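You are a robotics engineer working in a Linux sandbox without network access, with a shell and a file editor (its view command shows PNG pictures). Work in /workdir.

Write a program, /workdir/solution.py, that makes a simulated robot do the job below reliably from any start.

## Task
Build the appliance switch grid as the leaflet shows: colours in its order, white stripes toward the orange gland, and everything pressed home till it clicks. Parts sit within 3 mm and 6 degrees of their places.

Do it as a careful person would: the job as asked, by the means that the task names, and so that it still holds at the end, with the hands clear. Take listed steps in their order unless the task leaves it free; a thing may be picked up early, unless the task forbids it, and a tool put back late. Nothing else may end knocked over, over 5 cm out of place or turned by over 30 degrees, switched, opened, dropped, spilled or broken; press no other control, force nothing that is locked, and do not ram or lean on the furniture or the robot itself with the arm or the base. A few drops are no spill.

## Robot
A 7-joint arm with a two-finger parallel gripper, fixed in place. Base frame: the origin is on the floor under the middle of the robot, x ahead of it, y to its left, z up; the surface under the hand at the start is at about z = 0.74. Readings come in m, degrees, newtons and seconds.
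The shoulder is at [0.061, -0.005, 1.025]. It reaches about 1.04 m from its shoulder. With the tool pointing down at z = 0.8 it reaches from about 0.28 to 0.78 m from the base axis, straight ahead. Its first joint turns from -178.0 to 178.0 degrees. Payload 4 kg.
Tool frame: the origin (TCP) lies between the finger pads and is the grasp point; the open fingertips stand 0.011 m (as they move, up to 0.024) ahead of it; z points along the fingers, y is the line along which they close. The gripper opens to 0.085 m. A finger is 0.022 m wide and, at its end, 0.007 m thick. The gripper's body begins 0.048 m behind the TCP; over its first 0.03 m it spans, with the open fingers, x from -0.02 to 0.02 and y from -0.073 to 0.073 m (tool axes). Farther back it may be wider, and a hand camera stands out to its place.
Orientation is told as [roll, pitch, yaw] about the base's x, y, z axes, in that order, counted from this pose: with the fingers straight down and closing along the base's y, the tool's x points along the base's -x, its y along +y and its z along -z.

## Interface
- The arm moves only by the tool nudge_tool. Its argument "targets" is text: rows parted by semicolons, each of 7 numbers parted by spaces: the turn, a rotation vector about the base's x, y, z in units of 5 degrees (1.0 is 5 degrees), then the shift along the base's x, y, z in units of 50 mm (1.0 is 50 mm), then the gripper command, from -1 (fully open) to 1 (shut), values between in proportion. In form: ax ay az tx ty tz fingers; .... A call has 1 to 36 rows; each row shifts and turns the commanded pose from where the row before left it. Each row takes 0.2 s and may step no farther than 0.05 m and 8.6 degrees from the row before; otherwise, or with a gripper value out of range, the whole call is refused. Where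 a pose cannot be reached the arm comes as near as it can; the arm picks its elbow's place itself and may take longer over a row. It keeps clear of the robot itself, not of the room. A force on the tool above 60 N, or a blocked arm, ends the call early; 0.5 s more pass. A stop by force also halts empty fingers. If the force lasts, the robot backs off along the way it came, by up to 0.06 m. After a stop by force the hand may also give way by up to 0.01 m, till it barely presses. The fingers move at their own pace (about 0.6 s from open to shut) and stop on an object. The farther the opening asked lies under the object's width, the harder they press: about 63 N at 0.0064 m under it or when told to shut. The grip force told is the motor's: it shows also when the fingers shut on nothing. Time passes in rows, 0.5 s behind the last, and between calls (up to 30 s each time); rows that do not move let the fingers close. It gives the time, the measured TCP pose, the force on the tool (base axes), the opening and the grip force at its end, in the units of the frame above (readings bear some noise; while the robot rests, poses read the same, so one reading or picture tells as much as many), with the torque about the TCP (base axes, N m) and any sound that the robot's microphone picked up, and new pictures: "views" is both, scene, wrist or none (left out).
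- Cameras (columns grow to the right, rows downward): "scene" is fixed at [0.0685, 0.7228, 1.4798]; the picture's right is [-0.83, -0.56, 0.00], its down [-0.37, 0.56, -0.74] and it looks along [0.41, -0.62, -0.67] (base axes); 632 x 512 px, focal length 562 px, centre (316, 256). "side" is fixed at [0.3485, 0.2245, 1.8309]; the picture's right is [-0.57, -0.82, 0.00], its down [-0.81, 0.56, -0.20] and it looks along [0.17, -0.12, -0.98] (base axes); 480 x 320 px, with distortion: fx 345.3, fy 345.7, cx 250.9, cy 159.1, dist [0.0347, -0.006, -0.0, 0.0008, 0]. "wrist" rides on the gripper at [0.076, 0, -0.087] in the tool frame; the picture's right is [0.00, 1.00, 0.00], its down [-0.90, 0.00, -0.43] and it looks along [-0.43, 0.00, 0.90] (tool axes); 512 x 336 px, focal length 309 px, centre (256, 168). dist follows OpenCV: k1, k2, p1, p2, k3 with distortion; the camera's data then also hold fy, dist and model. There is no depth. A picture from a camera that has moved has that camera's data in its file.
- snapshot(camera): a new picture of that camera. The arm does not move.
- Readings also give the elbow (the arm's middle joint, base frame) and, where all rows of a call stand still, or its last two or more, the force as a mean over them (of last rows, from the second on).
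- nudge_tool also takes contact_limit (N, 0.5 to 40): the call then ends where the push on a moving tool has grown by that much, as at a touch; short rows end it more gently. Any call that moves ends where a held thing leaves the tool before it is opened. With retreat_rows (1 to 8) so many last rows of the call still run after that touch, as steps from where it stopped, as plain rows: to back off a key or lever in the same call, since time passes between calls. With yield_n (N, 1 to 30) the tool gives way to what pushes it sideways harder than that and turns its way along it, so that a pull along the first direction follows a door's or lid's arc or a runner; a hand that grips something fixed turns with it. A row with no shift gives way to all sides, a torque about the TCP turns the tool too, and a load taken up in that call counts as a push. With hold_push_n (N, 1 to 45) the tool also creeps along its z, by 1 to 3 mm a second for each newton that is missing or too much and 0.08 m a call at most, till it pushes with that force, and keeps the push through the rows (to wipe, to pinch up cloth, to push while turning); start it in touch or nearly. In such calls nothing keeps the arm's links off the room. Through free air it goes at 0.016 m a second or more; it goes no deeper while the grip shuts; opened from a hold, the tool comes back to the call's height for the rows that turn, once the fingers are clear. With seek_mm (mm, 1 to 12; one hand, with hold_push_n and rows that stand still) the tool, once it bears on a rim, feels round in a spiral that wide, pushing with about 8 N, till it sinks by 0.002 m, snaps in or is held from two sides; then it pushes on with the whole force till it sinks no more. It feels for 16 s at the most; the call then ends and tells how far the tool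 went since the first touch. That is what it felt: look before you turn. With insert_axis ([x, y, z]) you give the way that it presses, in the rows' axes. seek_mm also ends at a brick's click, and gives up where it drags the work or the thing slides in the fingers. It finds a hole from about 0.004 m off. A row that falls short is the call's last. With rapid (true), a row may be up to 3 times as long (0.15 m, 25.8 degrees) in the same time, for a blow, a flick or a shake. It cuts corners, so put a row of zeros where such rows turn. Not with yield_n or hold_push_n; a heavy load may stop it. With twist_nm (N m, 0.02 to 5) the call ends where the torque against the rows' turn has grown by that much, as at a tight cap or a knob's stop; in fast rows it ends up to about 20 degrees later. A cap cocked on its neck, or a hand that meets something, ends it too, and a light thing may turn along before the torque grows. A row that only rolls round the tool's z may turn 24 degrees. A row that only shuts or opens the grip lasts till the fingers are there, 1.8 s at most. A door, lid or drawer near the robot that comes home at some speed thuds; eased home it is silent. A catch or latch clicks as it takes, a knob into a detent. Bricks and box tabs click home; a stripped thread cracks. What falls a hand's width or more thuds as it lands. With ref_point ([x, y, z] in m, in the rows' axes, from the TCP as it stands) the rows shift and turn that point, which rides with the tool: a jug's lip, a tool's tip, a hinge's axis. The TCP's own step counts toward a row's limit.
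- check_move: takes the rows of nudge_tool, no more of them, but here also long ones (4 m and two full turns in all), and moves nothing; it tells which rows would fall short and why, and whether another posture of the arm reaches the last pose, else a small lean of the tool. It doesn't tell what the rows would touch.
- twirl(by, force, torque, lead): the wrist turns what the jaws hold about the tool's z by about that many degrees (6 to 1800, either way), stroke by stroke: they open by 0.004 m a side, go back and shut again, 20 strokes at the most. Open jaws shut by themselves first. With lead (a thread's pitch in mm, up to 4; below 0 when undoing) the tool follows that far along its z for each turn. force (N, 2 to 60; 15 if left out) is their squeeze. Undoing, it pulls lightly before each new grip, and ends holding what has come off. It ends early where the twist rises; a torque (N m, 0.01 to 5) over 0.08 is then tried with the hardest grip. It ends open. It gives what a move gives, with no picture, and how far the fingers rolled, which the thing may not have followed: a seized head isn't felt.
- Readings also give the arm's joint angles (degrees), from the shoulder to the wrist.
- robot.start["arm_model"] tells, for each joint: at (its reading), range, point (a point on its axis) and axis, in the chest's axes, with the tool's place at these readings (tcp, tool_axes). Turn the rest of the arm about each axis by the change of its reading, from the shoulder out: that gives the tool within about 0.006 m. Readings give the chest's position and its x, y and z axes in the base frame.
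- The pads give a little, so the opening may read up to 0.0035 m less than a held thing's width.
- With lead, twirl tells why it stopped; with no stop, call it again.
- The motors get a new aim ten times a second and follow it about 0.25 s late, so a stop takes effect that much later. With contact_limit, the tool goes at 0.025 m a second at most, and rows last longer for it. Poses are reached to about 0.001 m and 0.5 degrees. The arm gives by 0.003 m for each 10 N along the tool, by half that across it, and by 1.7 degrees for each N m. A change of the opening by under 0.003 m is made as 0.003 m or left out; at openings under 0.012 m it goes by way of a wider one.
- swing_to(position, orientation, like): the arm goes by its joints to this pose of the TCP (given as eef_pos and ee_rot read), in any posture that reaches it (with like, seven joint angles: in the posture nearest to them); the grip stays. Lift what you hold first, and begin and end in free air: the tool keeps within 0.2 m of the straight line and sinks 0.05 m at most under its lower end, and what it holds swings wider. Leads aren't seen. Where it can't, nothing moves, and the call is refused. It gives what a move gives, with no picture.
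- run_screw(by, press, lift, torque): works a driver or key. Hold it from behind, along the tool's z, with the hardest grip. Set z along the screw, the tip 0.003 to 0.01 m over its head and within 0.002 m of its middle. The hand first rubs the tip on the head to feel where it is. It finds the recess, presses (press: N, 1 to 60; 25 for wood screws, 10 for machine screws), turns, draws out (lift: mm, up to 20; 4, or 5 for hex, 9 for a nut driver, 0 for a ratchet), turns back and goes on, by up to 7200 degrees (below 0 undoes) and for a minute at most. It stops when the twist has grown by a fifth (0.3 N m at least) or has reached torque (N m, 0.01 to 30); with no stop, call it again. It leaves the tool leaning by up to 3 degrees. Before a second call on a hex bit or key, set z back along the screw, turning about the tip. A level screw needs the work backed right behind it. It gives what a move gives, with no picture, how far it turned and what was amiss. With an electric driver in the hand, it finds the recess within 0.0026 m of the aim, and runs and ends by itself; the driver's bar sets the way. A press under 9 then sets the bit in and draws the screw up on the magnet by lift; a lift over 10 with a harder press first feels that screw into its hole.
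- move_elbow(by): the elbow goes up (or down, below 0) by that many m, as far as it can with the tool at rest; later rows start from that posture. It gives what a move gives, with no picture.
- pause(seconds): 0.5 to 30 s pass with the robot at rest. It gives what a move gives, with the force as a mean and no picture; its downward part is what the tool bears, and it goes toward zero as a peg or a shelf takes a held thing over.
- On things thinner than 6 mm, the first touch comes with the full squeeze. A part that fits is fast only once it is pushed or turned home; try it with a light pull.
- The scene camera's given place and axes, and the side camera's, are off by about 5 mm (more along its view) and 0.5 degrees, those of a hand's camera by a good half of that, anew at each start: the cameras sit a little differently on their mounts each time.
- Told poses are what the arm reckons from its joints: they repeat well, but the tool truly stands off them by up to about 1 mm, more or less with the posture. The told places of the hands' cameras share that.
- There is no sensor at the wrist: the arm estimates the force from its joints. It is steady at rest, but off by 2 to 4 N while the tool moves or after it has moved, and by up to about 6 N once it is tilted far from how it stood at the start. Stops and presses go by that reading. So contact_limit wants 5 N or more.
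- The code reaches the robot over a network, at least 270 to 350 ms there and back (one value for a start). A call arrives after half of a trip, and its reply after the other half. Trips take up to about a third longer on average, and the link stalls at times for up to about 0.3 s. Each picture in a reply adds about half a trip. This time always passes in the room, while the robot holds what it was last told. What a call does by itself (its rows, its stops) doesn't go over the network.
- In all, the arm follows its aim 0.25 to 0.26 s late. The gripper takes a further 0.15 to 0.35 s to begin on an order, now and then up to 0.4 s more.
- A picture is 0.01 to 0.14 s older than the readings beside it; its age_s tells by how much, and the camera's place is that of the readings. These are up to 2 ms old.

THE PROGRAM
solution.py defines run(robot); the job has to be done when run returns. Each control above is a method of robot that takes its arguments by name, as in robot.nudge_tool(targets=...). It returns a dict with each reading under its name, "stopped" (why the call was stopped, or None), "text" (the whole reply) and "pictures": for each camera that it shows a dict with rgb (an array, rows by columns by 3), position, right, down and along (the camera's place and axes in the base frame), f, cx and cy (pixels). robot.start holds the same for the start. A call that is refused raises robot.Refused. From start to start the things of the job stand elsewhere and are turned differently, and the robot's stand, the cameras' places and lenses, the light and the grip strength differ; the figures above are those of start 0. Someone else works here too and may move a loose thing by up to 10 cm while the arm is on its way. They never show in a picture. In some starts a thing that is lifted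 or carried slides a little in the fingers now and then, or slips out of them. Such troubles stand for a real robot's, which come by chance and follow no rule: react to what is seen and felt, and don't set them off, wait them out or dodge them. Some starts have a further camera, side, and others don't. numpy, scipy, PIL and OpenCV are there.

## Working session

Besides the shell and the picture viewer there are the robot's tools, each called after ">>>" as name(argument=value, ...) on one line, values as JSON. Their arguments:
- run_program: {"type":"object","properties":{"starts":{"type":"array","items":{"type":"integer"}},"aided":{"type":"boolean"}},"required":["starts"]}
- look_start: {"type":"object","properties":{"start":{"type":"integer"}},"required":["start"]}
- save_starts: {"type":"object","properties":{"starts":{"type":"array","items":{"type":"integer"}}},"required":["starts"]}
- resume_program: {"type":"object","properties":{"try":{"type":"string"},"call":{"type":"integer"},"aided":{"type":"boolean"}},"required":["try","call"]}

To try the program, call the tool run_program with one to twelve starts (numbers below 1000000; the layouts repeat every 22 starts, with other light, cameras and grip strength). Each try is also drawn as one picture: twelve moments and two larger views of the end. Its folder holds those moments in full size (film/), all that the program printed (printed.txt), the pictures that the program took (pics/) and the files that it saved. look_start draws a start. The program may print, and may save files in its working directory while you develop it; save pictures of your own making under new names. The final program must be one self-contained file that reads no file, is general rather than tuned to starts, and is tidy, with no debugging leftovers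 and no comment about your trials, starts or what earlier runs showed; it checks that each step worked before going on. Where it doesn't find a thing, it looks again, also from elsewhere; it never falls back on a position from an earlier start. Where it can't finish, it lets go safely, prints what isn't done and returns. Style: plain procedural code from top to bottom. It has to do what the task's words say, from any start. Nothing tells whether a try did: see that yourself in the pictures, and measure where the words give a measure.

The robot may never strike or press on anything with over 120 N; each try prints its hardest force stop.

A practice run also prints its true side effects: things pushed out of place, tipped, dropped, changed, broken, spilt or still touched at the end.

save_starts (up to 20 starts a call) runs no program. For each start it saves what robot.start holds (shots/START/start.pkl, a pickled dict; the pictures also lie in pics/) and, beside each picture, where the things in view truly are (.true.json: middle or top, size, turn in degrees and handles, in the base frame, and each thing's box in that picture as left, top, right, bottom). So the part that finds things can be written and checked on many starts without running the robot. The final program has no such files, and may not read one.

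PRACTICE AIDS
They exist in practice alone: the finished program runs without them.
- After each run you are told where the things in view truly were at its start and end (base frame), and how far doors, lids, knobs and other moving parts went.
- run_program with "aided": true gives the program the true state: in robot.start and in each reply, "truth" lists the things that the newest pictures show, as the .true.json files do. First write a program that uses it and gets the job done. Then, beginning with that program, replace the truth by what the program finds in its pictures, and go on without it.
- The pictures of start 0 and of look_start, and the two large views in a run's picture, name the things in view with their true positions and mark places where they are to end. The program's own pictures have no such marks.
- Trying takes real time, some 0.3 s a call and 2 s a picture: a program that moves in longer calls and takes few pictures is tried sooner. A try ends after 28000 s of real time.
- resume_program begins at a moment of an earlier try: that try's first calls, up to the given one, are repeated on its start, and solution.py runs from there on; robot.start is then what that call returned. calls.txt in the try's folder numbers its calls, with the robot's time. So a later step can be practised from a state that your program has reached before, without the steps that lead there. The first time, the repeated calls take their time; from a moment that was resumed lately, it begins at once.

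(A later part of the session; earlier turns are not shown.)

```bash
cd /workdir && cat src/p3.py
```

```text
# ---------------------------------------------------------------- pictures

def camera_place(picture):
    R = Rotation.from_matrix(np.c_[picture["right"], picture["down"], picture["along"]]).as_matrix()
    return pose(R, picture["position"])


def make_view(picture, gap):
    view = SimpleNamespace(told=camera_place(picture), rgb=picture["rgb"].astype("f4"), gap=gap, f=picture["f"],
                           centre=np.array([picture["cx"], picture["cy"]]) - 0.5)
    place_view(view)
    return view


def place_view(view):
    """Set the camera's and the hand's pose, and mark the pixels that the fingers cover."""
    view.T = view.told @ S.camera_fix
    view.hand = view.told @ inv(S.mount) @ S.hand_offset
    fingers = [solid * MM for solid in finger_pads(view.gap) + finger_links(view.gap)]
    view.fingers = grown(silhouette(view, fingers[:2], view.hand), 1) | grown(silhouette(view, fingers[2:], view.hand), 4)
    view.colours = None


def learn_mount(picture):
    """From all pictures so far: the camera's told place on the hand, and the bias of the hand's readings."""
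    R = camera_place(picture)[:3, :3] @ S.mount[:3, :3].T
    S.sightings.append(np.c_[R, np.eye(3), np.subtract(picture["position"], S.reply["eef_pos"])])
    rows = np.vstack(S.sightings + [0.25 * np.eye(3, 7, 3)])
    S.mount[:3, 3], S.bias = np.linalg.lstsq(rows[:, :6], rows[:, 6], rcond=None)[0].reshape(2, 3)


def take_view():
    """A picture from the hand at rest in free air. Later moves count from the pose that it shows."""
    picture = S.robot.snapshot(camera="wrist")["pictures"]["wrist"]
    learn_mount(picture)
    view = make_view(picture, opening())
    S.aim = view.hand
    return view


def project(view, points):
    Q = (points - view.T[:3, 3]) @ view.T[:3, :3]
    return Q[..., :2] / np.maximum(Q[..., 2:], 0.005) * view.f + view.centre


def on_level(view, pixels, z):
    x = (np.asarray(pixels) - view.centre) / view.f
    rays = np.concatenate([x, np.ones_like(x[..., :1])], axis=-1) @ view.T[:3, :3].T
    return view.T[:3, 3] + rays * (z - view.T[2, 3]) / np.minimum(rays[..., 2:], -0.01)


def sample(image, pixels):
    return cv2.remap(image, pixels.astype("f4"), None, cv2.INTER_LINEAR, borderMode=cv2.BORDER_REPLICATE)


def fill(size, polygons):
    mask = np.zeros(size, "u1")
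    for polygon in polygons:
        cv2.fillConvexPoly(mask, cv2.convexHull((polygon * 16).astype("i4")), 1, cv2.LINE_8, 4)
    return mask


def silhouette(view, solids, T):
    return fill(view.rgb.shape[:2], [project(view, apply(T, solid)) for solid in solids])


def grown(mask, pixels):
    return cv2.dilate(mask, cv2.getStructuringElement(cv2.MORPH_ELLIPSE, (2 * pixels + 1,) * 2))


def middle(thing):
    return apply(thing.T, S.shapes[thing.kind].middle)


def range_of(view, thing):
    return norm(middle(thing) - view.T[:3, 3])


def in_picture(view, points, border=3):
    pixels, (height, width) = project(view, points), view.fingers.shape
    inside = (pixels > border).all(1) & (pixels < (width - 1 - border, height - 1 - border)).all(1)
    return inside & (sample(view.fingers, pixels[None])[0] == 0)


# ---------------------------------------------------------------- colours, measured against the bench's wood

def ramp(x, zero, one):
    return np.clip((x - zero) / (one - zero), 0, 1)


def tints(rgb):
    """Redness, blueness and lightness, as logarithms."""
    logs = np.log(rgb + 4)
    return np.stack([logs[..., 0] - logs[..., 1], logs[..., 2] - logs[..., 1], logs[..., 1]], axis=-1)


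def colours(view):
    """For each colour's name, how surely each pixel has it."""
    if view.colours is None:
        tint = tints(cv2.GaussianBlur(view.rgb, (0, 0), 0.7)) - S.wood
        wood = (np.abs(tint) < (0.07, 0.09, 0.9)).all(2) & (view.fingers == 0)
        if wood.mean() > 0.1:
            tint -= np.median(tint[wood], axis=0)
        u, v, light = tint.transpose(2, 0, 1)
        weight = cv2.blur(cv2.blur(wood.astype("f4"), (61, 61)), (61, 61))
        light = light - cv2.blur(cv2.blur((wood * light).astype("f4"), (61, 61)), (61, 61)) / (weight + 0.01)
        c = dict(green=ramp(-u - v, 0.1, 0.3) * ramp(-u, 0.12, 0.25),
                 blue=ramp(v - u, 0.56, 0.72) * ramp(v, 0.15, 0.3), red=ramp(u, 0.3, 0.5) * ramp(v, -0.6, -0.4),
                 yellow=ramp(-v, 0.25, 0.4) * ramp(u, 0.45, 0.3) * ramp(u, -0.25, -0.1),
                 orange=ramp(u, 0.3, 0.5) * ramp(-v, 0.35, 0.55))
        plain = 1 - np.max(list(c.values()), axis=0)
        c["black"] = plain * np.maximum(ramp(light, -0.6, -0.9), ramp(v, 0.06, 0.14) * ramp(light, -0.15, -0.35))
        c["white"] = plain * ramp(v, 0.04, 0.11) * ramp(light, -1.0, -0.7)
        c["grey"] = plain * np.maximum(ramp(v, 0.06, 0.14), c["black"]) * ramp(light, 0.2, 0.0)
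        c["brown"] = plain * ramp(u - v, 0.06, 0.16) * ramp(light, -0.15, -0.35)
        c["mixed"] = np.max([c["white"], c["black"], c["brown"], c["orange"]], axis=0)
        c["wood"] = 1 - np.maximum(c["mixed"], 1 - plain)
        view.colours, view.light = {name: value.astype("f4") for name, value in c.items()}, light
        places = on_level(view, np.dstack(np.meshgrid(*map(np.arange, light.shape[::-1]))), S.bench + 0.01)
        depth = (places - view.T[:3, 3]) @ view.T[:3, 2]
        view.pixel_area = (depth / view.f) ** 2 * (norm(places - S.shoulder, axis=2) < 1.2)
    return view.colours


def rack_top(view):
    """The pixels that show the plain top of the fuse rack."""
    top = silhouette(view, [block((-78, 78), (-12.5, 12.5), (9.5,)) * MM], S.rack.T)
    holes = silhouette(view, [lathe((4.5, 9.5), at=(x, 0)) * MM for x in SLOTS], S.rack.T)
    return (top > holes) & ~covered(view, [t for t in S.things if t.kind == "fuse" and t.fixed], 0.001)


def likeness(view, kind, colour):
    """How surely each pixel may show such a part. A fuse, with its metal ends, is whatever is not wood."""
    if kind != "fuse":
        return colours(view)[colour]
    odd, top = 1 - colours(view)["wood"], rack_top(view)
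    if top.any():
        tint = tints(cv2.GaussianBlur(view.rgb, (0, 0), 0.7))[top]
        odd[top] = ramp(norm((tint - np.median(tint, axis=0)) * (2.5, 2.5, 1), axis=1), 0.2, 0.4)
    return odd


# ---------------------------------------------------------------- fitting a shape's edges

def blocked(shape, eye, points):
    """Which of the points the shape hides from the eye; all in the shape's frame."""
    height = shape.planes[:, :3] @ eye + shape.planes[:, 3] + 0.04 * MM
    slope = (points - eye) @ shape.planes[:, :3].T
    slope[np.abs(slope) < 1e-12] = 1e-12
    crossing = -height / slope
    enters = np.maximum.reduceat(np.where(slope < 0, crossing, 0), shape.first, axis=1)
    leaves = np.minimum.reduceat(np.where(slope > 0, crossing, 1), shape.first, axis=1)
    return (enters < leaves).any(axis=1)


def hidden_by(things, eye, points):
    hidden = np.zeros(len(points), bool)
    rays = (points - eye) / norm(points - eye, axis=1, keepdims=True)
    for thing in things:
        shape, back = S.shapes[thing.kind], inv(thing.T)
        near = norm(np.cross(rays, middle(thing) - eye), axis=1) < shape.radius
        if near.any():
            hidden[near] |= blocked(shape, apply(back, eye), apply(back, points[near]))
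    return hidden


def outline(view, shape, T, around):
    """Points on the shape's edges that show in the view, and the edges' directions."""
    eye = apply(inv(T), view.T[:3, 3])
    one, two = (((eye - shape.points) * n).sum(1) > 0 for n in (shape.n1, shape.n2))
    k = np.flatnonzero(np.where(shape.sharp, one | two, one ^ two) & in_picture(view, apply(T, shape.points)))
    k = k[~blocked(shape, eye, shape.points[k])]
    k = k[~hidden_by(around, view.T[:3, 3], apply(T, shape.points[k]))]
    return apply(T, shape.points[k]), shape.along[k] @ T[:3, :3].T


def match_edges(view, points, along, reach):
    """Look across each edge point for the picture's edge.

    Gives the offset in pixels, a weight, and how the offset changes per metre that the point moves.
    """
    pixels = project(view, points)
    tangent = project(view, points + 0.1 * MM * along) - pixels
    tangent /= norm(tangent, axis=1, keepdims=True) + 1e-12
    normal = tangent[:, ::-1] * (-1, 1)
    steps = np.arange(-reach - 1, reach + 1.01, 0.5)
    across = pixels[:, None] + steps[:, None] * normal[:, None]
    profile = sum(sample(view.rgb, across + side * tangent[:, None]) for side in (-1, 0, 1)) / 3
    contrast = norm(profile[:, 2:] - profile[:, :-2], axis=2) / (profile[:, 1:-1].mean(2) + 40) * 100
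    before, at, after = contrast[:, :-2], contrast[:, 1:-1], contrast[:, 2:]
    merit = (at >= before) * (at > after) * np.sqrt(at) * np.exp(-(steps[2:-2] / reach) ** 2)
    best = np.arange(len(points)), merit.argmax(1)
    bend = np.minimum(before[best] - 2 * at[best] + after[best], -1e-6)
    offset = steps[2:-2][best[1]] + np.clip(0.25 * (before[best] - after[best]) / bend, -0.25, 0.25)
    depth = (points - view.T[:3, 3]) @ view.T[:3, 2]
    slope = np.c_[normal * view.f, -(normal * (pixels - view.centre)).sum(1)] / depth[:, None] @ view.T[:3, :3].T
    return offset, ramp(at[best], 1.5, 7.5) * (merit[best] > 0), slope


def motion_rows(slope, levers, axes=np.eye(3)):
    """Change of the offsets per millimetre along, and per degree about, the axes."""
    return np.c_[slope @ axes * MM, np.cross(levers, slope) @ axes * np.radians(1)]


def robust_step(rows, offset, weight, reach, spread, so_far):
    """One least-squares step that plays down stray edges and keeps within the spread allowed."""
    step, free = np.zeros(len(spread)), np.asarray(spread) > 0
    A, prior = rows[:, free], 1 / np.asarray(spread, float)[free] ** 2
    for scale in (reach / 1.5, reach / 3, reach / 4):
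        w = weight / (1 + ((offset - rows @ step) / scale) ** 2)
        step[free] = np.linalg.solve(A.T * w @ A + np.diag(prior), A.T @ (w * offset) - prior * so_far[free])
    return step


def fit(shape, T, views, around=(), spread=(10, 10, 0, 0, 0, 20), reaches=(4, 3, 2, 1.5), axes=np.eye(3)):
    """Move the shape onto its edges in the views. Gives its pose and the share of its edges found."""
    so_far, support = np.zeros(6), 0
    for reach in reaches:
        pivot, found = apply(T, shape.middle), []
        for view in views:
            points, along = outline(view, shape, T, around)
            if len(points) > 4:
                found.append((points, *match_edges(view, points, along, reach)))
        if not found:
            return T, 0
        points, offset, weight, slope = (np.concatenate(column) for column in zip(*found))
        rows = motion_rows(slope, points - pivot, axes)
        step = robust_step(rows, offset, weight, reach, spread, so_far)
        so_far += step
        R = turn(axes @ step[3:])
        T = pose(R, pivot - R @ pivot + axes @ step[:3] * MM) @ T
        support = (weight * np.exp(-(offset - rows @ step) ** 2)).mean()
    return T, support


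# ---------------------------------------------------------------- finding things on the bench

SWITCH_COLOURS = ("green", "blue", "yellow", "red")
KIT = [("plate", "white", 1), ("frame", "grey", 2), *[("switch", colour, 1) for colour in SWITCH_COLOURS],
       ("holder", "white", 4), ("cap", "black", 4)]
BENCH_GRID = np.mgrid[0:1.2:0.02, -1:1:0.02, 0:1][..., 0].transpose(1, 2, 0)


def resting(kind, R, height=0.0):
    """The pose of a thing that rests, turned by R, with its middle over the origin."""
    shape = S.shapes[kind]
    return pose(R, -R @ shape.middle * (1, 1, 0) + (S.bench + height - (shape.corners @ R[2]).min()) * Z)


def resting_poses(kind):
    """The ways in which a kind can rest: (pose over the bench, headings that differ, handicap)."""
    module = [(turn(Y, -85), 0, 360, 0), (np.eye(3), 0, 180, 0), (turn(X, 180), 0, 180, 0.1),
              (turn(X, 80), 0, 360, 0.1)]
    ways = dict(switch=module, holder=module, leaflet=[(turn(X, 60), 0, 360, 0)],
                plate=[(np.eye(3), 0.0248, 180, 0), (np.eye(3), 0, 180, 0.05)],
                cap=[(np.eye(3), 0, 1, 0), (turn(X, 90), 0, 180, 0.05)],
                fuse=[(turn(X, 90), 0, 180, 0), (np.eye(3), 0, 1, 0.05)]).get(kind, [(np.eye(3), 0, 180, 0)])
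    return [(resting(kind, R, height), period, handicap) for R, height, period, handicap in ways]


def slide_outline(view, evidence, shape, poses):
    """Slide the shape's silhouette, at each pose, over the evidence. Gives (score, pose) for each."""
    centre = apply(poses[0], shape.middle)
    pixel = project(view, centre)
    scale = min(1.5, 30 * norm(centre - view.T[:3, 3]) / (view.f * shape.radius))
    smooth = cv2.GaussianBlur(evidence, (0, 0), 0.4 / scale)
    window = cv2.warpAffine(smooth, np.c_[scale * np.eye(2), 60 - scale * pixel], (121, 121))
    results = []
    for T in poses:
        inner = fill((81, 81), [(project(view, apply(T, solid)) - pixel) * scale + 40 for solid in shape.solids])
        ring = grown(inner, 3) - inner
        template = (inner / max(inner.sum(), 1) - ring / max(ring.sum(), 1)).astype("f4") / 2
        _, score, _, at = cv2.minMaxLoc(cv2.matchTemplate(window, template, cv2.TM_CCORR))
        results.append((score, moved(T, on_level(view, pixel + np.subtract(at, 20) / scale, centre[2]) - centre)))
    return results


def agreement(view, thing, unknown):
    """Shares of the thing's silhouette that show and that have its colour, and of its rim that have not."""
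    shape, colour = S.shapes[thing.kind], likeness(view, thing.kind, thing.colour)
    inner = silhouette(view, shape.solids, thing.T)
    ring = grown(inner, max(2, int(0.1 * shape.radius * view.f / range_of(view, thing)))) > inner
    inside, ring = (inner > 0) & ~unknown, ring & ~unknown
    if inside.sum() < 10 or ring.sum() < 10:
        return 0, 0, 0
    whole = in_picture(view, apply(thing.T, shape.points), 0).mean()
    return min(whole, inside.sum() / inner.sum()), colour[inside].mean(), 1 - colour[ring].mean()


def covered(view, things, margin=0.0):
    """The pixels that the fingers or these things take up."""
    mask = view.fingers.copy()
    for thing in things:
        shape = S.shapes[thing.kind]
        if in_picture(view, apply(thing.T, shape.points), -20).any():
            slack = margin * (3 if thing.kind in ("leaflet", "foot") else 1) * view.f / range_of(view, thing)
            solids = [shape.corners] if thing.kind == "plate" else shape.solids  # its windows can pass for parts
            mask |= grown(silhouette(view, solids, thing.T), int(min(slack, 12)))
    return mask > 0


def recognise(view, kind, colour, pixel, unknown, around):
    """The pose of a thing of this kind near the pixel that best explains the picture."""
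    shape = S.shapes[kind]
    evidence = (2 * likeness(view, kind, colour) - 1) * ~unknown
    guesses = []
    for rest, period, handicap in resting_poses(kind):
        height = apply(rest, shape.middle)[2]
        place = on_level(view, pixel, height)
        for step in (30, 10, 5) if shape.radius > 0.06 else (30, 10):
            poses = [pose(turn(Z, yaw), place * (1, 1, 0)) @ rest for yaw in range(0, period, step)]
            results = slide_outline(view, evidence, shape, poses)
            scores = np.array([score for score, _ in results])
            place = apply(results[scores.argmax()][1], shape.middle)
            if scores.max() < 0.2:
                break
        peaks = np.flatnonzero((scores >= np.roll(scores, 1)) & (scores >= np.roll(scores, -1)))
        guesses += [(scores[k] - handicap, handicap, results[k][1]) for k in peaks]
    guesses.sort(key=lambda guess: -guess[0])
    best = None
    for score, handicap, T in guesses[:5]:
        if score > max(0.25, guesses[0][0] - 0.15):
            thing = SimpleNamespace(kind=kind, colour=colour, fixed=False, tumbled=False)
            blur = max(4, round(0.06 * shape.radius * view.f / norm(T[:3, 3] - view.T[:3, 3])))
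            thing.T, thing.support = fit(shape, T, [view], around, reaches=(blur, blur, blur // 2 + 1, 2, 1.5))
            thing.shown, thing.filled, thing.framed = agreement(view, thing, unknown)
            thing.merit = thing.filled + thing.framed - 1 + thing.support - handicap
            thing.range = range_of(view, thing) / max(thing.shown, 0.1) ** 2
            if best is None or thing.merit > best.merit:
                best = thing
    return best


def on_bench(view, thing, unknown):
    """Whether the thing is within reach and has wood around it."""
    inner = silhouette(view, S.shapes[thing.kind].solids, thing.T)
    ring = (grown(inner, 14) > grown(inner, 4)) & ~unknown
    return norm(middle(thing) - S.shoulder) < 1.2 and ring.any() and colours(view)["wood"][ring].mean() > 0.4


def believable(view, thing, unknown):
    shown = 0.15 if thing.kind == "leaflet" else 0.6
    merit = dict(cap=1.4, holder=1.35, fuse=1.25).get(thing.kind, 1.05)
    if thing.kind == "fuse":
        return thing.shown > shown and thing.merit > merit and on_bench(view, thing, unknown)
    if thing.shown < shown or thing.filled < 0.6 or thing.merit < merit or not on_bench(view, thing, unknown):
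        return False
    light = view.light[(silhouette(view, S.shapes[thing.kind].solids, thing.T) > 0) & ~unknown]
    if thing.kind == "cap":
        return np.percentile(light, 15) < -0.45
    return thing.kind not in ("holder", "plate") or np.percentile(light, 80) > -0.15


def spot(view, kind, colour, known):
    """Things of a kind and colour that show in the view, besides the known ones."""
    shape, found = S.shapes[kind], []
    unknown = covered(view, known, 0.002)
    left = (likeness(view, kind, colour) > 0.5) & ~unknown
    least_area = 0.35 * np.sort(np.ptp(shape.corners, axis=0))[1] * shape.radius
    for _ in range(10):
        count, labels, _, centres = cv2.connectedComponentsWithStats(left.astype("u1"))
        areas = np.bincount(labels.ravel(), (left * view.pixel_area).ravel(), count)
        areas[areas > 16 * shape.radius ** 2] = 0
        k = areas.argmax()
        if areas[k] < least_area:
            break
        thing = recognise(view, kind, colour, centres[k], unknown, known + found)
        if thing and believable(view, thing, unknown):
            found.append(thing)
            unknown |= covered(view, [thing], 0.002)
            left &= ~unknown
        else:
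            left &= labels != k
    return found


@functools.cache
def twins(kind):
    """The turns after which a kind's shape is the same."""
    turns = [pose(turn(Z, yaw)) for yaw in range(0, 360, 15 if kind in ROUND else 180)]
    if kind == "fuse":
        turns += [pose(turn(X, 180), 2 * S.shapes[kind].middle) @ T for T in turns]
    return turns


def twin_nearest(kind, T, other):
    return min((T @ twin for twin in twins(kind)), key=lambda twin: norm(turn_between(twin, other)))


def is_known(thing):
    return any(thing is other for other in S.things)


def forget(thing):
    S.things = [other for other in S.things if other is not thing]


def take_in(view, wanted=None, spared=None):
    """Bring what is known of the loose parts up to date with the view."""
    if S.load is not None:
        S.load.T = view.hand @ S.load.held
    for kind, colour, _ in KIT:
        doubtful = {}
        for thing in others(spared):
            if (thing.kind, thing.colour) == (kind, colour) and not thing.fixed and not thing.tumbled:
                shown, filled, _ = agreement(view, thing, covered(view, [t for t in S.things if t is not thing]))
                closer = range_of(view, thing) < 0.7 * thing.range * shown ** 2
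                if shown > 0.5 and (closer or filled < 0.65 or thing is wanted):
                    doubtful[id(thing)] = thing, filled
        for new in spot(view, kind, colour, [t for t in S.things if id(t) not in doubtful]):
            new.view = view
            same = [t for t in others(spared) if (t.kind, t.colour) == (kind, colour) and not t.fixed
                    and norm(middle(t) - middle(new)) < 0.008 + 0.5 * S.shapes[kind].radius]
            if same:
                new.T = twin_nearest(kind, new.T, same[0].T)
                vars(same[0]).update(vars(new))
                doubtful.pop(id(same[0]), None)
            else:
                S.things.append(new)
        for thing, filled in doubtful.values():
            if filled < 0.45 or thing is wanted:
                forget(thing)
    for plate in [t for t in others() if t.kind == "plate" and not t.fixed]:
        for thing in others(plate, spared):  # bits of the white plate can pass for holders
            if thing.kind == "holder" and not thing.fixed and np.abs(apply(inv(plate.T), middle(thing))).max() < 0.075:
                forget(thing)
    wood = sample(colours(view)["wood"], project(view, BENCH_GRID + S.bench * Z)) > 0.5
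    S.bare |= wood & in_picture(view, (BENCH_GRID + S.bench * Z).reshape(-1, 3)).reshape(wood.shape)
```

```bash
cd /workdir && cat src/p4.py
```

```text
# ---------------------------------------------------------------- looking around

def camera_pose(target, distance, bearing, slant):
    """The hand's pose from which the camera looks at the target, slanting toward the bearing."""
    R = turn(Z, bearing + 180) @ turn(Y, slant + angle(S.mount[:3, 2], Z)) @ TOOL_DOWN
    return pose(R, target - R @ (S.mount[:3, 3] + distance * S.mount[:3, 2]))


def can_look_from(H, target, ignored=None):
    room, height = hand_room(H, FULL_OPENING, others())
    eye = apply(H, S.mount[:3, 3])
    return (spare_reach(H) > 4 and room > 0.02 and height > 0.045
            and not hidden_by(others(ignored), eye, target[None])[0])


def viewpoints(target, distance, ignored=None, slants=(-10, 10, -25, 25, 35)):
    outward = heading(target - S.shoulder)
    for farther, higher in ((0, 0), (0.06, 0), (0, 0.08)):
        for side in (0, 40, -40, 80, -80):
            for slant in slants:
                H = camera_pose(target + higher * Z, distance + farther, outward + side, slant)
                if can_look_from(H, target + higher * Z, ignored):
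                    yield H
                    break


def view_from(H):
    """Take a picture from this pose of the empty hand; None if it cannot get there."""
    if not travel(H):
        return None
    if opening() < FULL_OPENING - 0.003:
        set_opening(FULL_OPENING)
    raise_elbow()
    return take_view()


def view_of(target, distance, ignored=None, skip=0, **options):
    """A picture of the target, from the best place or, with skip, from another one."""
    places = list(itertools.islice(viewpoints(target, distance, ignored, **options), skip + 2))
    for H in places[skip:] + places[:skip]:
        view = view_from(H)
        if view is not None:
            return view
    raise Stuck("there is no place to look from")


def sweep(height, shift=0):
    """Pictures of the bench, in two arcs around the robot."""
    near = [(0.47, bearing, -5) for bearing in (-30, 5, 40)]
    far = [(0.76, bearing, 12) for bearing in (52, 34, 16, -2, -20, -38)]
    for radius, bearing, slant in near + far:
        target = S.shoulder * (1, 1, 0) + radius * turn(Z, bearing + shift) @ X + S.bench * Z
        H = camera_pose(target, height, bearing + shift, slant)
        view = view_from(H) if hand_room(H, FULL_OPENING, others())[0] > 0.02 else None
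        if view is not None:
            yield view


def fixture(kind, colour, T):
    S.things.append(SimpleNamespace(kind=kind, colour=colour, T=T, fixed=True, tumbled=False))
    return S.things[-1]


def locate(kind, colour, views):
    """Find a thing that stays where it is; look again from other places if the views lack it."""
    for shift in (9, -9, None):
        found = [thing for view in views for thing in spot(view, kind, colour, S.things)]
        if found:
            best = max(found, key=lambda thing: thing.merit + 0.3 * thing.shown)
            return fixture(kind, colour, fit(S.shapes[kind], best.T, views, S.things, reaches=(6, 4, 3))[0])
        if shift is not None:
            views = list(sweep(0.5, shift))
    raise Stuck(f"the {kind} is not to be seen")


def turn_to_gland(box, views):
    """Of the box's four likely headings, take the one that puts the gland on the orange."""
    gland = S.shapes["box"].solids[2]
    headings = [box.T @ pose(turn(Z, yaw)) for yaw in range(0, 360, 90)]
    orange = [sum((colours(view)["orange"] * silhouette(view, [gland], T)).sum() for view in views) for T in headings]
    if max(orange) < 30 or sorted(orange)[-2] > 0.5 * max(orange):
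        raise Stuck("the box's gland is not to be seen")
    box.T = headings[int(np.argmax(orange))]


def calibrate(box, views):
    """Fit the box, the bench's height and the camera's seat on the hand to views from several sides."""
    shape, so_far = S.shapes["box"], np.zeros(12 + 3 * len(views))
    spread = [5, 5, 0.7, 0, 0, 3] + [3, 3, 3, 0.4, 0.4, 0.4] + [0.3] * 3 * len(views)
    for reach in (10, 8, 6, 4, 3, 2, 1.5, 1.5):
        pivot, found = box.T[:3, 3], []
        for k, view in enumerate(views):
            points, along = outline(view, shape, box.T, others(box))
            offset, weight, slope = match_edges(view, points, along, reach)
            arm_error = np.zeros((len(points), 3 * len(views)))
            arm_error[:, 3 * k:3 * k + 3] = slope * MM
            camera = -motion_rows(slope, points - view.T[:3, 3], view.T[:3, :3])
            found.append((np.c_[motion_rows(slope, points - pivot), camera, arm_error], offset, weight))
        rows, offset, weight = (np.concatenate(column) for column in zip(*found))
        step = robust_step(rows, offset, weight, reach, spread, so_far)
        so_far[:12] += step[:12]
        box.T = moved(box.T, step[:3] * MM, step[3:6])
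        S.camera_fix = S.camera_fix @ pose(turn(step[9:12]), step[6:9] * MM)
        for view in views:
            place_view(view)
    S.bench = box.T[2, 3]
    return np.average(np.abs(offset - rows @ step) < 0.7, weights=weight)


def from_edge():
    """How far each cell of the bench's grid lies inside its edge."""
    _, labels, stats, _ = cv2.connectedComponentsWithStats(cv2.morphologyEx(S.bare.astype("u1"), cv2.MORPH_OPEN, None))
    top = np.argwhere(labels == 1 + stats[1:, cv2.CC_STAT_AREA].argmax())[:, ::-1]
    return cv2.distanceTransform(fill(S.bare.shape, [top]), cv2.DIST_L2, 3) * 0.02


def well_on_bench(point):
    return norm((BENCH_GRID[from_edge() > 0.03] - point)[:, :2], axis=1).min() < 0.02


def free_spots(radius, things, near):
    """Bare places of this radius on the bench at a handy distance; roomy ones near the given point come first."""
    awkward = np.abs(norm((BENCH_GRID - S.shoulder)[..., :2], axis=2) - 0.52)
    bare = (cv2.distanceTransform(S.bare.astype("u1"), cv2.DIST_L2, 3) * 0.02 > radius + 0.015) & (awkward < 0.13)
    cells = BENCH_GRID[bare] + S.bench * Z
    room = np.min([distance_to(S.shapes[t.kind], apply(inv(t.T), cells + 0.005 * Z)) for t in things], axis=0)
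    merit = (np.minimum(room - radius, 0.06) - 0.15 * awkward[bare] + 0.25 * np.minimum(from_edge()[bare], 0.27)
             - 0.08 * norm(cells - near, axis=1) - 0.02 * norm(cells - S.box.T[:3, 3], axis=1))
    spots = []
    for k in np.argsort(-merit):
        if room[k] > radius + 0.012 and all(norm(cells[k] - other) > 0.05 for other in spots):
            spots.append(cells[k])
    return spots[:20]


def calibrate_fingers():
    """Find where the fingers stand against the camera: sideways by sight, lengthwise by touching the bench."""
    set_opening(0.03)
    spots = free_spots(0.04, S.things, S.aim[:3, 3])
    if not spots:
        raise Stuck("there is no free place on the bench")
    H = pose(turn(Z, heading(spots[0] - S.shoulder) + 180) @ TOOL_DOWN, spots[0] + tip_ahead(0.03) * Z)
    if not travel(moved(H, 0.012 * Z)):
        raise Stuck("the bench is out of reach")
    view = take_view()
    view.fingers[:] = 0
    seen, _ = fit(make_shape(finger_pads(view.gap), 1), view.hand, [view], (), (0.15, 1, 0.15, 0, 0, 0), axes=H[:3, :3])
    heights = []
    for _ in range(3):
        follow([moved(H, -0.005 * Z)], 0.003, contact_limit=6)
        heights.append(hand()[2, 3] - tip_ahead(opening()) - S.bench)
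        follow([moved(H, 0.008 * Z)])
    S.hand_offset = pose(p=(0, (inv(view.hand) @ seen)[1, 3], np.clip(np.mean(heights), -0.003, 0.003)))
    S.aim = S.aim @ S.hand_offset


def study_box(box, far_views):
    target = apply(box.T, 0.035 * Z)
    outward, views = heading(target - S.shoulder), []
    for side, slant, distance in ((0, -5, 0.33), (0, 25, 0.24), (0, -35, 0.24), (70, -25, 0.22), (70, 15, 0.26),
                                  (130, -25, 0.26), (-70, -25, 0.22), (-70, 15, 0.26), (-130, -25, 0.26)):
        H = camera_pose(target, distance, outward + side, slant)
        view = view_from(H) if can_look_from(H, target, box) else None
        if view is not None:
            views.append(view)
    turn_to_gland(box, views + far_views)
    if len(views) < 4 or calibrate(box, views) < 0.5:
        raise Stuck("the box could not be measured")
    return views


def colour_order(view, leaflet):
    """The switches' colours in the leaflet's plan view, left to right with the gland on top."""
    grid = np.mgrid[0:0.21:MM, 0.005:0.1:MM, 0:1][..., 0].transpose(1, 2, 0)
    pixels, places = project(view, apply(leaflet.T, grid)), {}
    for colour in SWITCH_COLOURS:
        mask = (sample(colours(view)[colour], pixels) > 0.5).astype("u1")
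        mask = cv2.morphologyEx(mask, cv2.MORPH_CLOSE, np.ones((2, 2)))
        count, _, stats, centres = cv2.connectedComponentsWithStats(cv2.erode(mask, np.ones((2, 2))))
        places[colour] = [centres[k][::-1] for k in range(1, count) if stats[k, cv2.CC_STAT_AREA] > 3]
    warm = sample(np.maximum(colours(view)["orange"], colours(view)["red"]), pixels) > 0.5
    for row in itertools.product(*places.values()):
        row = np.array(row)
        gaps = np.diff(np.sort(row[:, 0]))
        if np.ptp(row[:, 1]) < 3 and 5 < gaps.min() and np.ptp(gaps) < 3:
            off = np.argwhere(warm) - row.mean(0)
            gland = off[(np.abs(off[:, 0]) < gaps.mean()) & (np.abs(off[:, 1]) > gaps.mean()), 1]
            if len(gland) > 5:
                return [SWITCH_COLOURS[k] for k in np.argsort(row[:, 0] * np.sign(np.median(gland)))]
    return None


def read_leaflet(leaflet):
    for skip in range(4):
        view = view_of(apply(leaflet.T, (0.1, 0.05, 0.002)), 0.26, skip=skip, slants=(25, 15, 35, 5))
        take_in(view)
        order = colour_order(view, leaflet)
        if order:
            return order
    raise Stuck("the leaflet's colour order could not be read")


def read_rack(rack):
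    """Find the fuses that stand in the rack, and tell their colours by how red they are."""
    shape, readings = S.shapes["fuse"], []
    for skip in range(8):
        view = view_of(apply(rack.T, 0.015 * Z), 0.19, rack, skip, slants=(35, -35, 25, -25))
        rack.T, _ = fit(S.shapes["rack"], rack.T, [view], others(rack))
        take_in(view)
        fuses, redness = [], []
        for x in SLOTS:
            T, support = fit(shape, rack.T @ pose(p=x * MM * X), [view], others(), (0.3, 0.3, 0, 0, 0, 0), (2, 1.5))
            facing = pose(turn(Z, heading((view.T - T)[:3, 3])), T[:3, 3])
            body = apply(facing, block((3,), (-1, 0, 1), range(12, 17)) * MM)
            if support > 0.4 and in_picture(view, body).all() and not hidden_by(others(), view.T[:3, 3], body).any():
                fuses.append(T)
                redness.append(tints(sample(view.rgb, project(view, body)[None])[0].mean(0))[0] - S.wood[0])
        dbg("fuses", np.round(redness, 2))
        if len(fuses) == 4:
            readings.append(redness)
            redness = np.mean(readings, axis=0)
            if np.diff(np.sort(redness))[::2].min() > 0.24 / np.sqrt(len(readings)):
                for k, name in zip(np.argsort(redness), ("black", "brown", "brown", "red")):
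                    fixture("fuse", name, fuses[k]).slot = inv(rack.T) @ fuses[k]
                return
    raise Stuck("the fuses in the rack could not be told apart")


def survey():
    """Learn where everything is. Gives the switches' colours in the leaflet's order."""
    views = list(sweep(0.46))
    bench = [tints(view.rgb)[:200].reshape(-1, 3) for view in views]
    S.wood = np.median(np.vstack(bench), axis=0)
    box = locate("box", "mixed", views)
    leaflet = locate("leaflet", "white", views)
    close_views = study_box(box, views)
    for view in views:
        place_view(view)
    leaflet.T, _ = fit(S.shapes["leaflet"], leaflet.T, views, others(leaflet))
    fixture("foot", "grey", leaflet.T @ pose(turn(X, -60)))
    S.box, S.assembly, S.rack = box, [box], locate("rack", "brown", views)
    plates = [plate for view in views for plate in spot(view, "plate", "white", S.things)]
    for plate in sorted(plates, key=lambda plate: -plate.merit)[:1]:
        if plate.T[2, 3] > S.bench + 0.01:
            fixture("stand", "brown", moved(plate.T, (S.bench - plate.T[2, 3]) * Z))
    for view in views + close_views:
        take_in(view)
    order = read_leaflet(leaflet)
    calibrate_fingers()
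    read_rack(S.rack)
    return order


# ---------------------------------------------------------------- looking at a part, and for one

def loose(kind, colour):
    """The parts of this sort that are still to be fitted, in the order in which to take them."""
    found = [t for t in S.things if (t.kind, t.colour) == (kind, colour) and not hasattr(t, "site")]
    return sorted(found, key=lambda t: (not t.tumbled, not hasattr(t, "held"), norm(middle(t) - S.shoulder)))


def clutter(view, kind, colour, margin, spared=None):
    """The pixels taken up by known things that can pass for such a part."""
    dark = ["black", "grey", "brown"]
    shows = dict(leaflet=[colour], foot=[colour], box=dark, frame=dark, rack=dark, stand=dark, plate=dark, cap=dark,
                 fuse=["white", *dark])
    if kind == "fuse":
        return covered(view, others(spared), margin) & ~rack_top(view)
    return covered(view, [t for t in others(spared) if colour in (t.colour, *shows.get(t.kind, ()))], margin)


def views_around(target, distance):
    """Pictures of the target from three sides."""
    poses = [H for slant in (-10, -30, 10) for H in itertools.islice(viewpoints(target, distance, slants=(slant,)), 5)]
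    chosen = poses[:1]
    while 0 < len(chosen) < min(3, len(poses)):
        chosen.append(max(poses, key=lambda H: min(angle((H @ S.mount)[:3, 2], (C @ S.mount)[:3, 2]) for C in chosen)))
    return [view for view in map(view_from, chosen) if view is not None]


def cut_out(view, evidence, point, radius):
    """A small picture of the evidence around the point, with its own camera data."""
    scale = 22 * norm(point - view.T[:3, 3]) / (view.f * radius)
    corner = 40 - scale * project(view, point)
    smooth = cv2.GaussianBlur(evidence, (0, 0), 0.5 / scale)
    return SimpleNamespace(T=view.T, f=view.f * scale, centre=view.centre * scale + corner,
                           rgb=cv2.warpAffine(smooth, np.c_[scale * np.eye(2), corner], (81, 81)))


def settle(thing, views):
    """A round part that seems nearly to stand or to lie flat does so exactly."""
    shape, lean = S.shapes[thing.kind], angle(thing.T[:3, 2], Z)
    off = 90 * round(lean / 90) - lean
    if abs(off) < 9:
        R = turn(turn(Z, heading(thing.T[:3, 2])) @ Y, off) @ thing.T[:3, :3]
        T = pose(R, middle(thing) - R @ shape.middle)
        points = apply(T, shape.points)
        rooms = [room for room in (points[:, 2].min() - S.bench, room_around(points, 0, S.things)) if abs(room) < 0.0035]
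        thing.T, _ = fit(shape, moved(T, -sum(rooms[:1]) * Z), views, S.things, (2, 2, 0, 0, 0, 4))


def tumbled_pose(kind, colour, point, leeway, views):
    """The part within the leeway of the point, in whatever pose best explains the views."""
    shape, rng = S.shapes[kind], np.random.default_rng(0)
    unknown = [clutter(view, kind, colour, 0.001) for view in views]
    evidence = [((2 * likeness(view, kind, colour) - 1) * ~mask).astype("f4") for view, mask in zip(views, unknown)]
    grid = (point * (1, 1, 0) + S.bench * Z
            + np.mgrid[-0.04:0.041:0.003, -0.04:0.041:0.003, 0.003:0.1:0.003].reshape(3, -1).T)
    blurs = [0.4 * shape.radius * view.f / norm(point - view.T[:3, 3]) for view in views]
    votes = sum(np.sqrt(sample(cv2.GaussianBlur(e.clip(0), (0, 0), blur), project(view, grid)[None])[0])
                for view, e, blur in zip(views, evidence, blurs))
    point = grid[np.argmax(votes * (1 - (norm((grid - point)[:, :2], axis=1) / leeway) ** 2))]
    cuts = [cut_out(view, e, point, shape.radius) for view, e in zip(views, evidence)]

    def rated(R, centre):
        T = pose(R, centre - R @ shape.middle)
        return sum(cut.rgb[silhouette(cut, shape.solids, T) > 0].sum() for cut in cuts), R, centre

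    guesses = sorted((rated(R, point) for R in Rotation.random(400, rng).as_matrix()), key=lambda guess: -guess[0])
    best = None
    for guess in guesses[:24]:
        for size in np.geomspace(1, 0.1, 120):
            spin, shift = rng.normal(size=(2, 3)) * size
            trial = rated(turn(spin, 12) @ guess[1], guess[2] + shift * 0.08 * shape.radius)
            guess = trial if trial[0] > guess[0] else guess
        thing = SimpleNamespace(kind=kind, colour=colour, fixed=False, tumbled=True, view=views[-1], range=np.inf)
        T = pose(guess[1], guess[2] - guess[1] @ shape.middle)
        thing.T, thing.support = fit(shape, T, views, S.things, (3, 3, 3, 8, 8, 8), (6, 5, 4, 3, 2, 1.5))
        _, filled, framed = np.mean([agreement(view, thing, mask) for view, mask in zip(views, unknown)], axis=0)
        points = apply(thing.T, shape.points)
        room = min(room_around(points, 0, S.things), points[:, 2].min() - S.bench)
        thing.merit = filled + framed - 1 + thing.support - 0.5 * ramp(abs(room), 0.0015, 0.01)
        if best is None or thing.merit > best.merit:
            best = thing
    dbg("  tumbled", kind, middle(best), round(best.merit, 2), round(best.support, 2), best.T[2, :3])
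    if kind in ROUND:
        settle(best, views)
    return best


def study(kind, colour, point):
    """Look from several sides at a part that may lean or lie on something. Gives the part, or None."""
    views = views_around(point + 0.01 * Z, 0.17 + 1.2 * S.shapes[kind].radius)
    things = [tumbled_pose(kind, colour, point, leeway, views) for leeway in (0.015, 0.07) if len(views) > 1]
    return max((thing for thing in things if thing.merit > 1.1), key=lambda thing: thing.merit, default=None)


def strays(view, kind, colour):
    """Where the view shows patches of the part's colour and size that no known thing explains."""
    shape, points = S.shapes[kind], []
    left = (likeness(view, kind, colour) > 0.5) & ~clutter(view, kind, colour, 0.003)
    count, labels, _, centres = cv2.connectedComponentsWithStats(left.astype("u1"))
    areas = np.bincount(labels.ravel(), (left * view.pixel_area).ravel(), count)
    least_area = 0.35 * np.sort(np.ptp(shape.corners, axis=0))[1] * shape.radius
    for k in np.argsort(-areas)[:5]:
        if least_area < areas[k] < 6 * shape.radius ** 2:
            high, low = (on_level(view, centres[k], S.bench + height) for height in (0.065, 0.015))
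            points.append(high if over_box(pose(p=high), -0.015) else low)
    return [point for point in points if well_on_bench(point)]


def views_over(points):
    """Pictures from over these points, and then of the whole bench."""
    done = []
    for point in points:
        target = point * (1, 1, 0) + (S.bench + 0.09) * Z
        if all(norm(target - other) > 0.08 for other in done):
            done.append(target)
            for H in itertools.islice(viewpoints(target, 0.22), 1):
                view = view_from(H)
                if view is not None:
                    yield view
    for height, shift in ((0.36, 0), (0.36, 9), (0.46, -9)):
        yield from sweep(height, shift)


def search(kind, colour, points):
    """Look for a missing part, first at these points. Tells whether it was found."""
    known, studied = len(loose(kind, colour)), []
    for view in views_over(points):
        take_in(view)
        if len(loose(kind, colour)) > known:
            return True
        likely = [middle(t) for t in spot(view, kind, colour, S.things)] if kind == "fuse" else []
        for point in likely + strays(view, kind, colour)[:2 if len(studied) < 10 else 0]:
            if all(norm(point - other) > 0.02 for other in studied):
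                studied.append(point)
                thing = study(kind, colour, point)
                if thing is not None:
                    S.things.append(thing)
                    return True
    return False


def stands_in_rack(fuse, view):
    S.rack.T, _ = fit(S.shapes["rack"], S.rack.T, [view], others(S.rack), (2, 2, 0, 0, 0, 1))
    fuse.T, support = fit(S.shapes["fuse"], S.rack.T @ fuse.slot, [view], others(fuse), (0.3, 0.3, 0, 0, 0, 0), (2, 1.5))
    fuse.view = view
    dbg("in rack", round(support, 2))
    return support > 0.5


def hollowness(view, centre, facing):
    """How much the middle of a cap's end differs in lightness from its rim, as a logarithm."""
    R = Rotation.align_vectors([facing], [Z])[0].as_matrix()
    inner, rim = (tints(sample(view.rgb, project(view, centre + lathe(*rings) @ R.T * MM)[None])[0].mean(0))[2]
                  for rings in (((0.8, 0), (1.6, 0), (2.2, 0)), ((5.5, 0), (6.3, 0))))
    return abs(inner - rim)


def find_open_end(cap):
    """Look at one end of the cap, and turn its pose end for end if the opening is at the other one."""
    places = []
    for end, side, slant in itertools.product((1, -1), range(-180, 180, 20), (-50, -35, -10, 15)):
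        centre = middle(cap) + end * 0.0077 * cap.T[:3, 2]
        H = camera_pose(centre, 0.17, heading(centre - S.shoulder) + side, slant)
        places.append((angle(end * cap.T[:3, 2], -(H @ S.mount)[:3, 2]) + abs(side) / 20, end, centre, H))
    for aslant, end, centre, H in sorted(places, key=lambda place: place[0]):
        view = view_from(H) if aslant < 70 and can_look_from(H, centre, cap) else None
        if view is not None:
            T, _ = fit(S.shapes["cap"], cap.T, [view], others(cap), (2, 2, 0, 0, 0, 4))
            hollow = hollowness(view, centre + (T - cap.T)[:3, 3], end * T[:3, 2])
            dbg("  hollow", end, round(aslant), round(float(hollow), 2))
            if (hollow > 0.4) == (end > 0):
                cap.T = cap.T @ pose(turn(X, 180), 2 * S.shapes["cap"].middle)
            return


def look_at(thing):
    """Check from close by how the loose thing lies. Tells whether it is still there."""
    if thing.tumbled:
        return True
    if thing.fixed:
        return any(stands_in_rack(thing, view_of(middle(thing), 0.19, S.rack, skip, slants=(-25, 25, -35, 35)))
                   for skip in (0, 1))
    for skip in (0, 1) if thing.kind != "fuse" else ():
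        view = view_of(middle(thing), 0.17 + 1.2 * S.shapes[thing.kind].radius, thing, skip)
        take_in(view, wanted=thing)
        if not is_known(thing) or thing.view is view and thing.merit > 1.4:
            return is_known(thing)
    forget(thing)
    closer = study(thing.kind, thing.colour, middle(thing))
    if closer is not None and (thing.kind == "fuse" or closer.merit > thing.merit):
        vars(thing).update(vars(closer))
    S.things = [t for t in S.things if norm(middle(t) - middle(thing)) > 0.015 or t.kind != thing.kind] + [thing]
    return closer is not None or thing.kind != "fuse"
```

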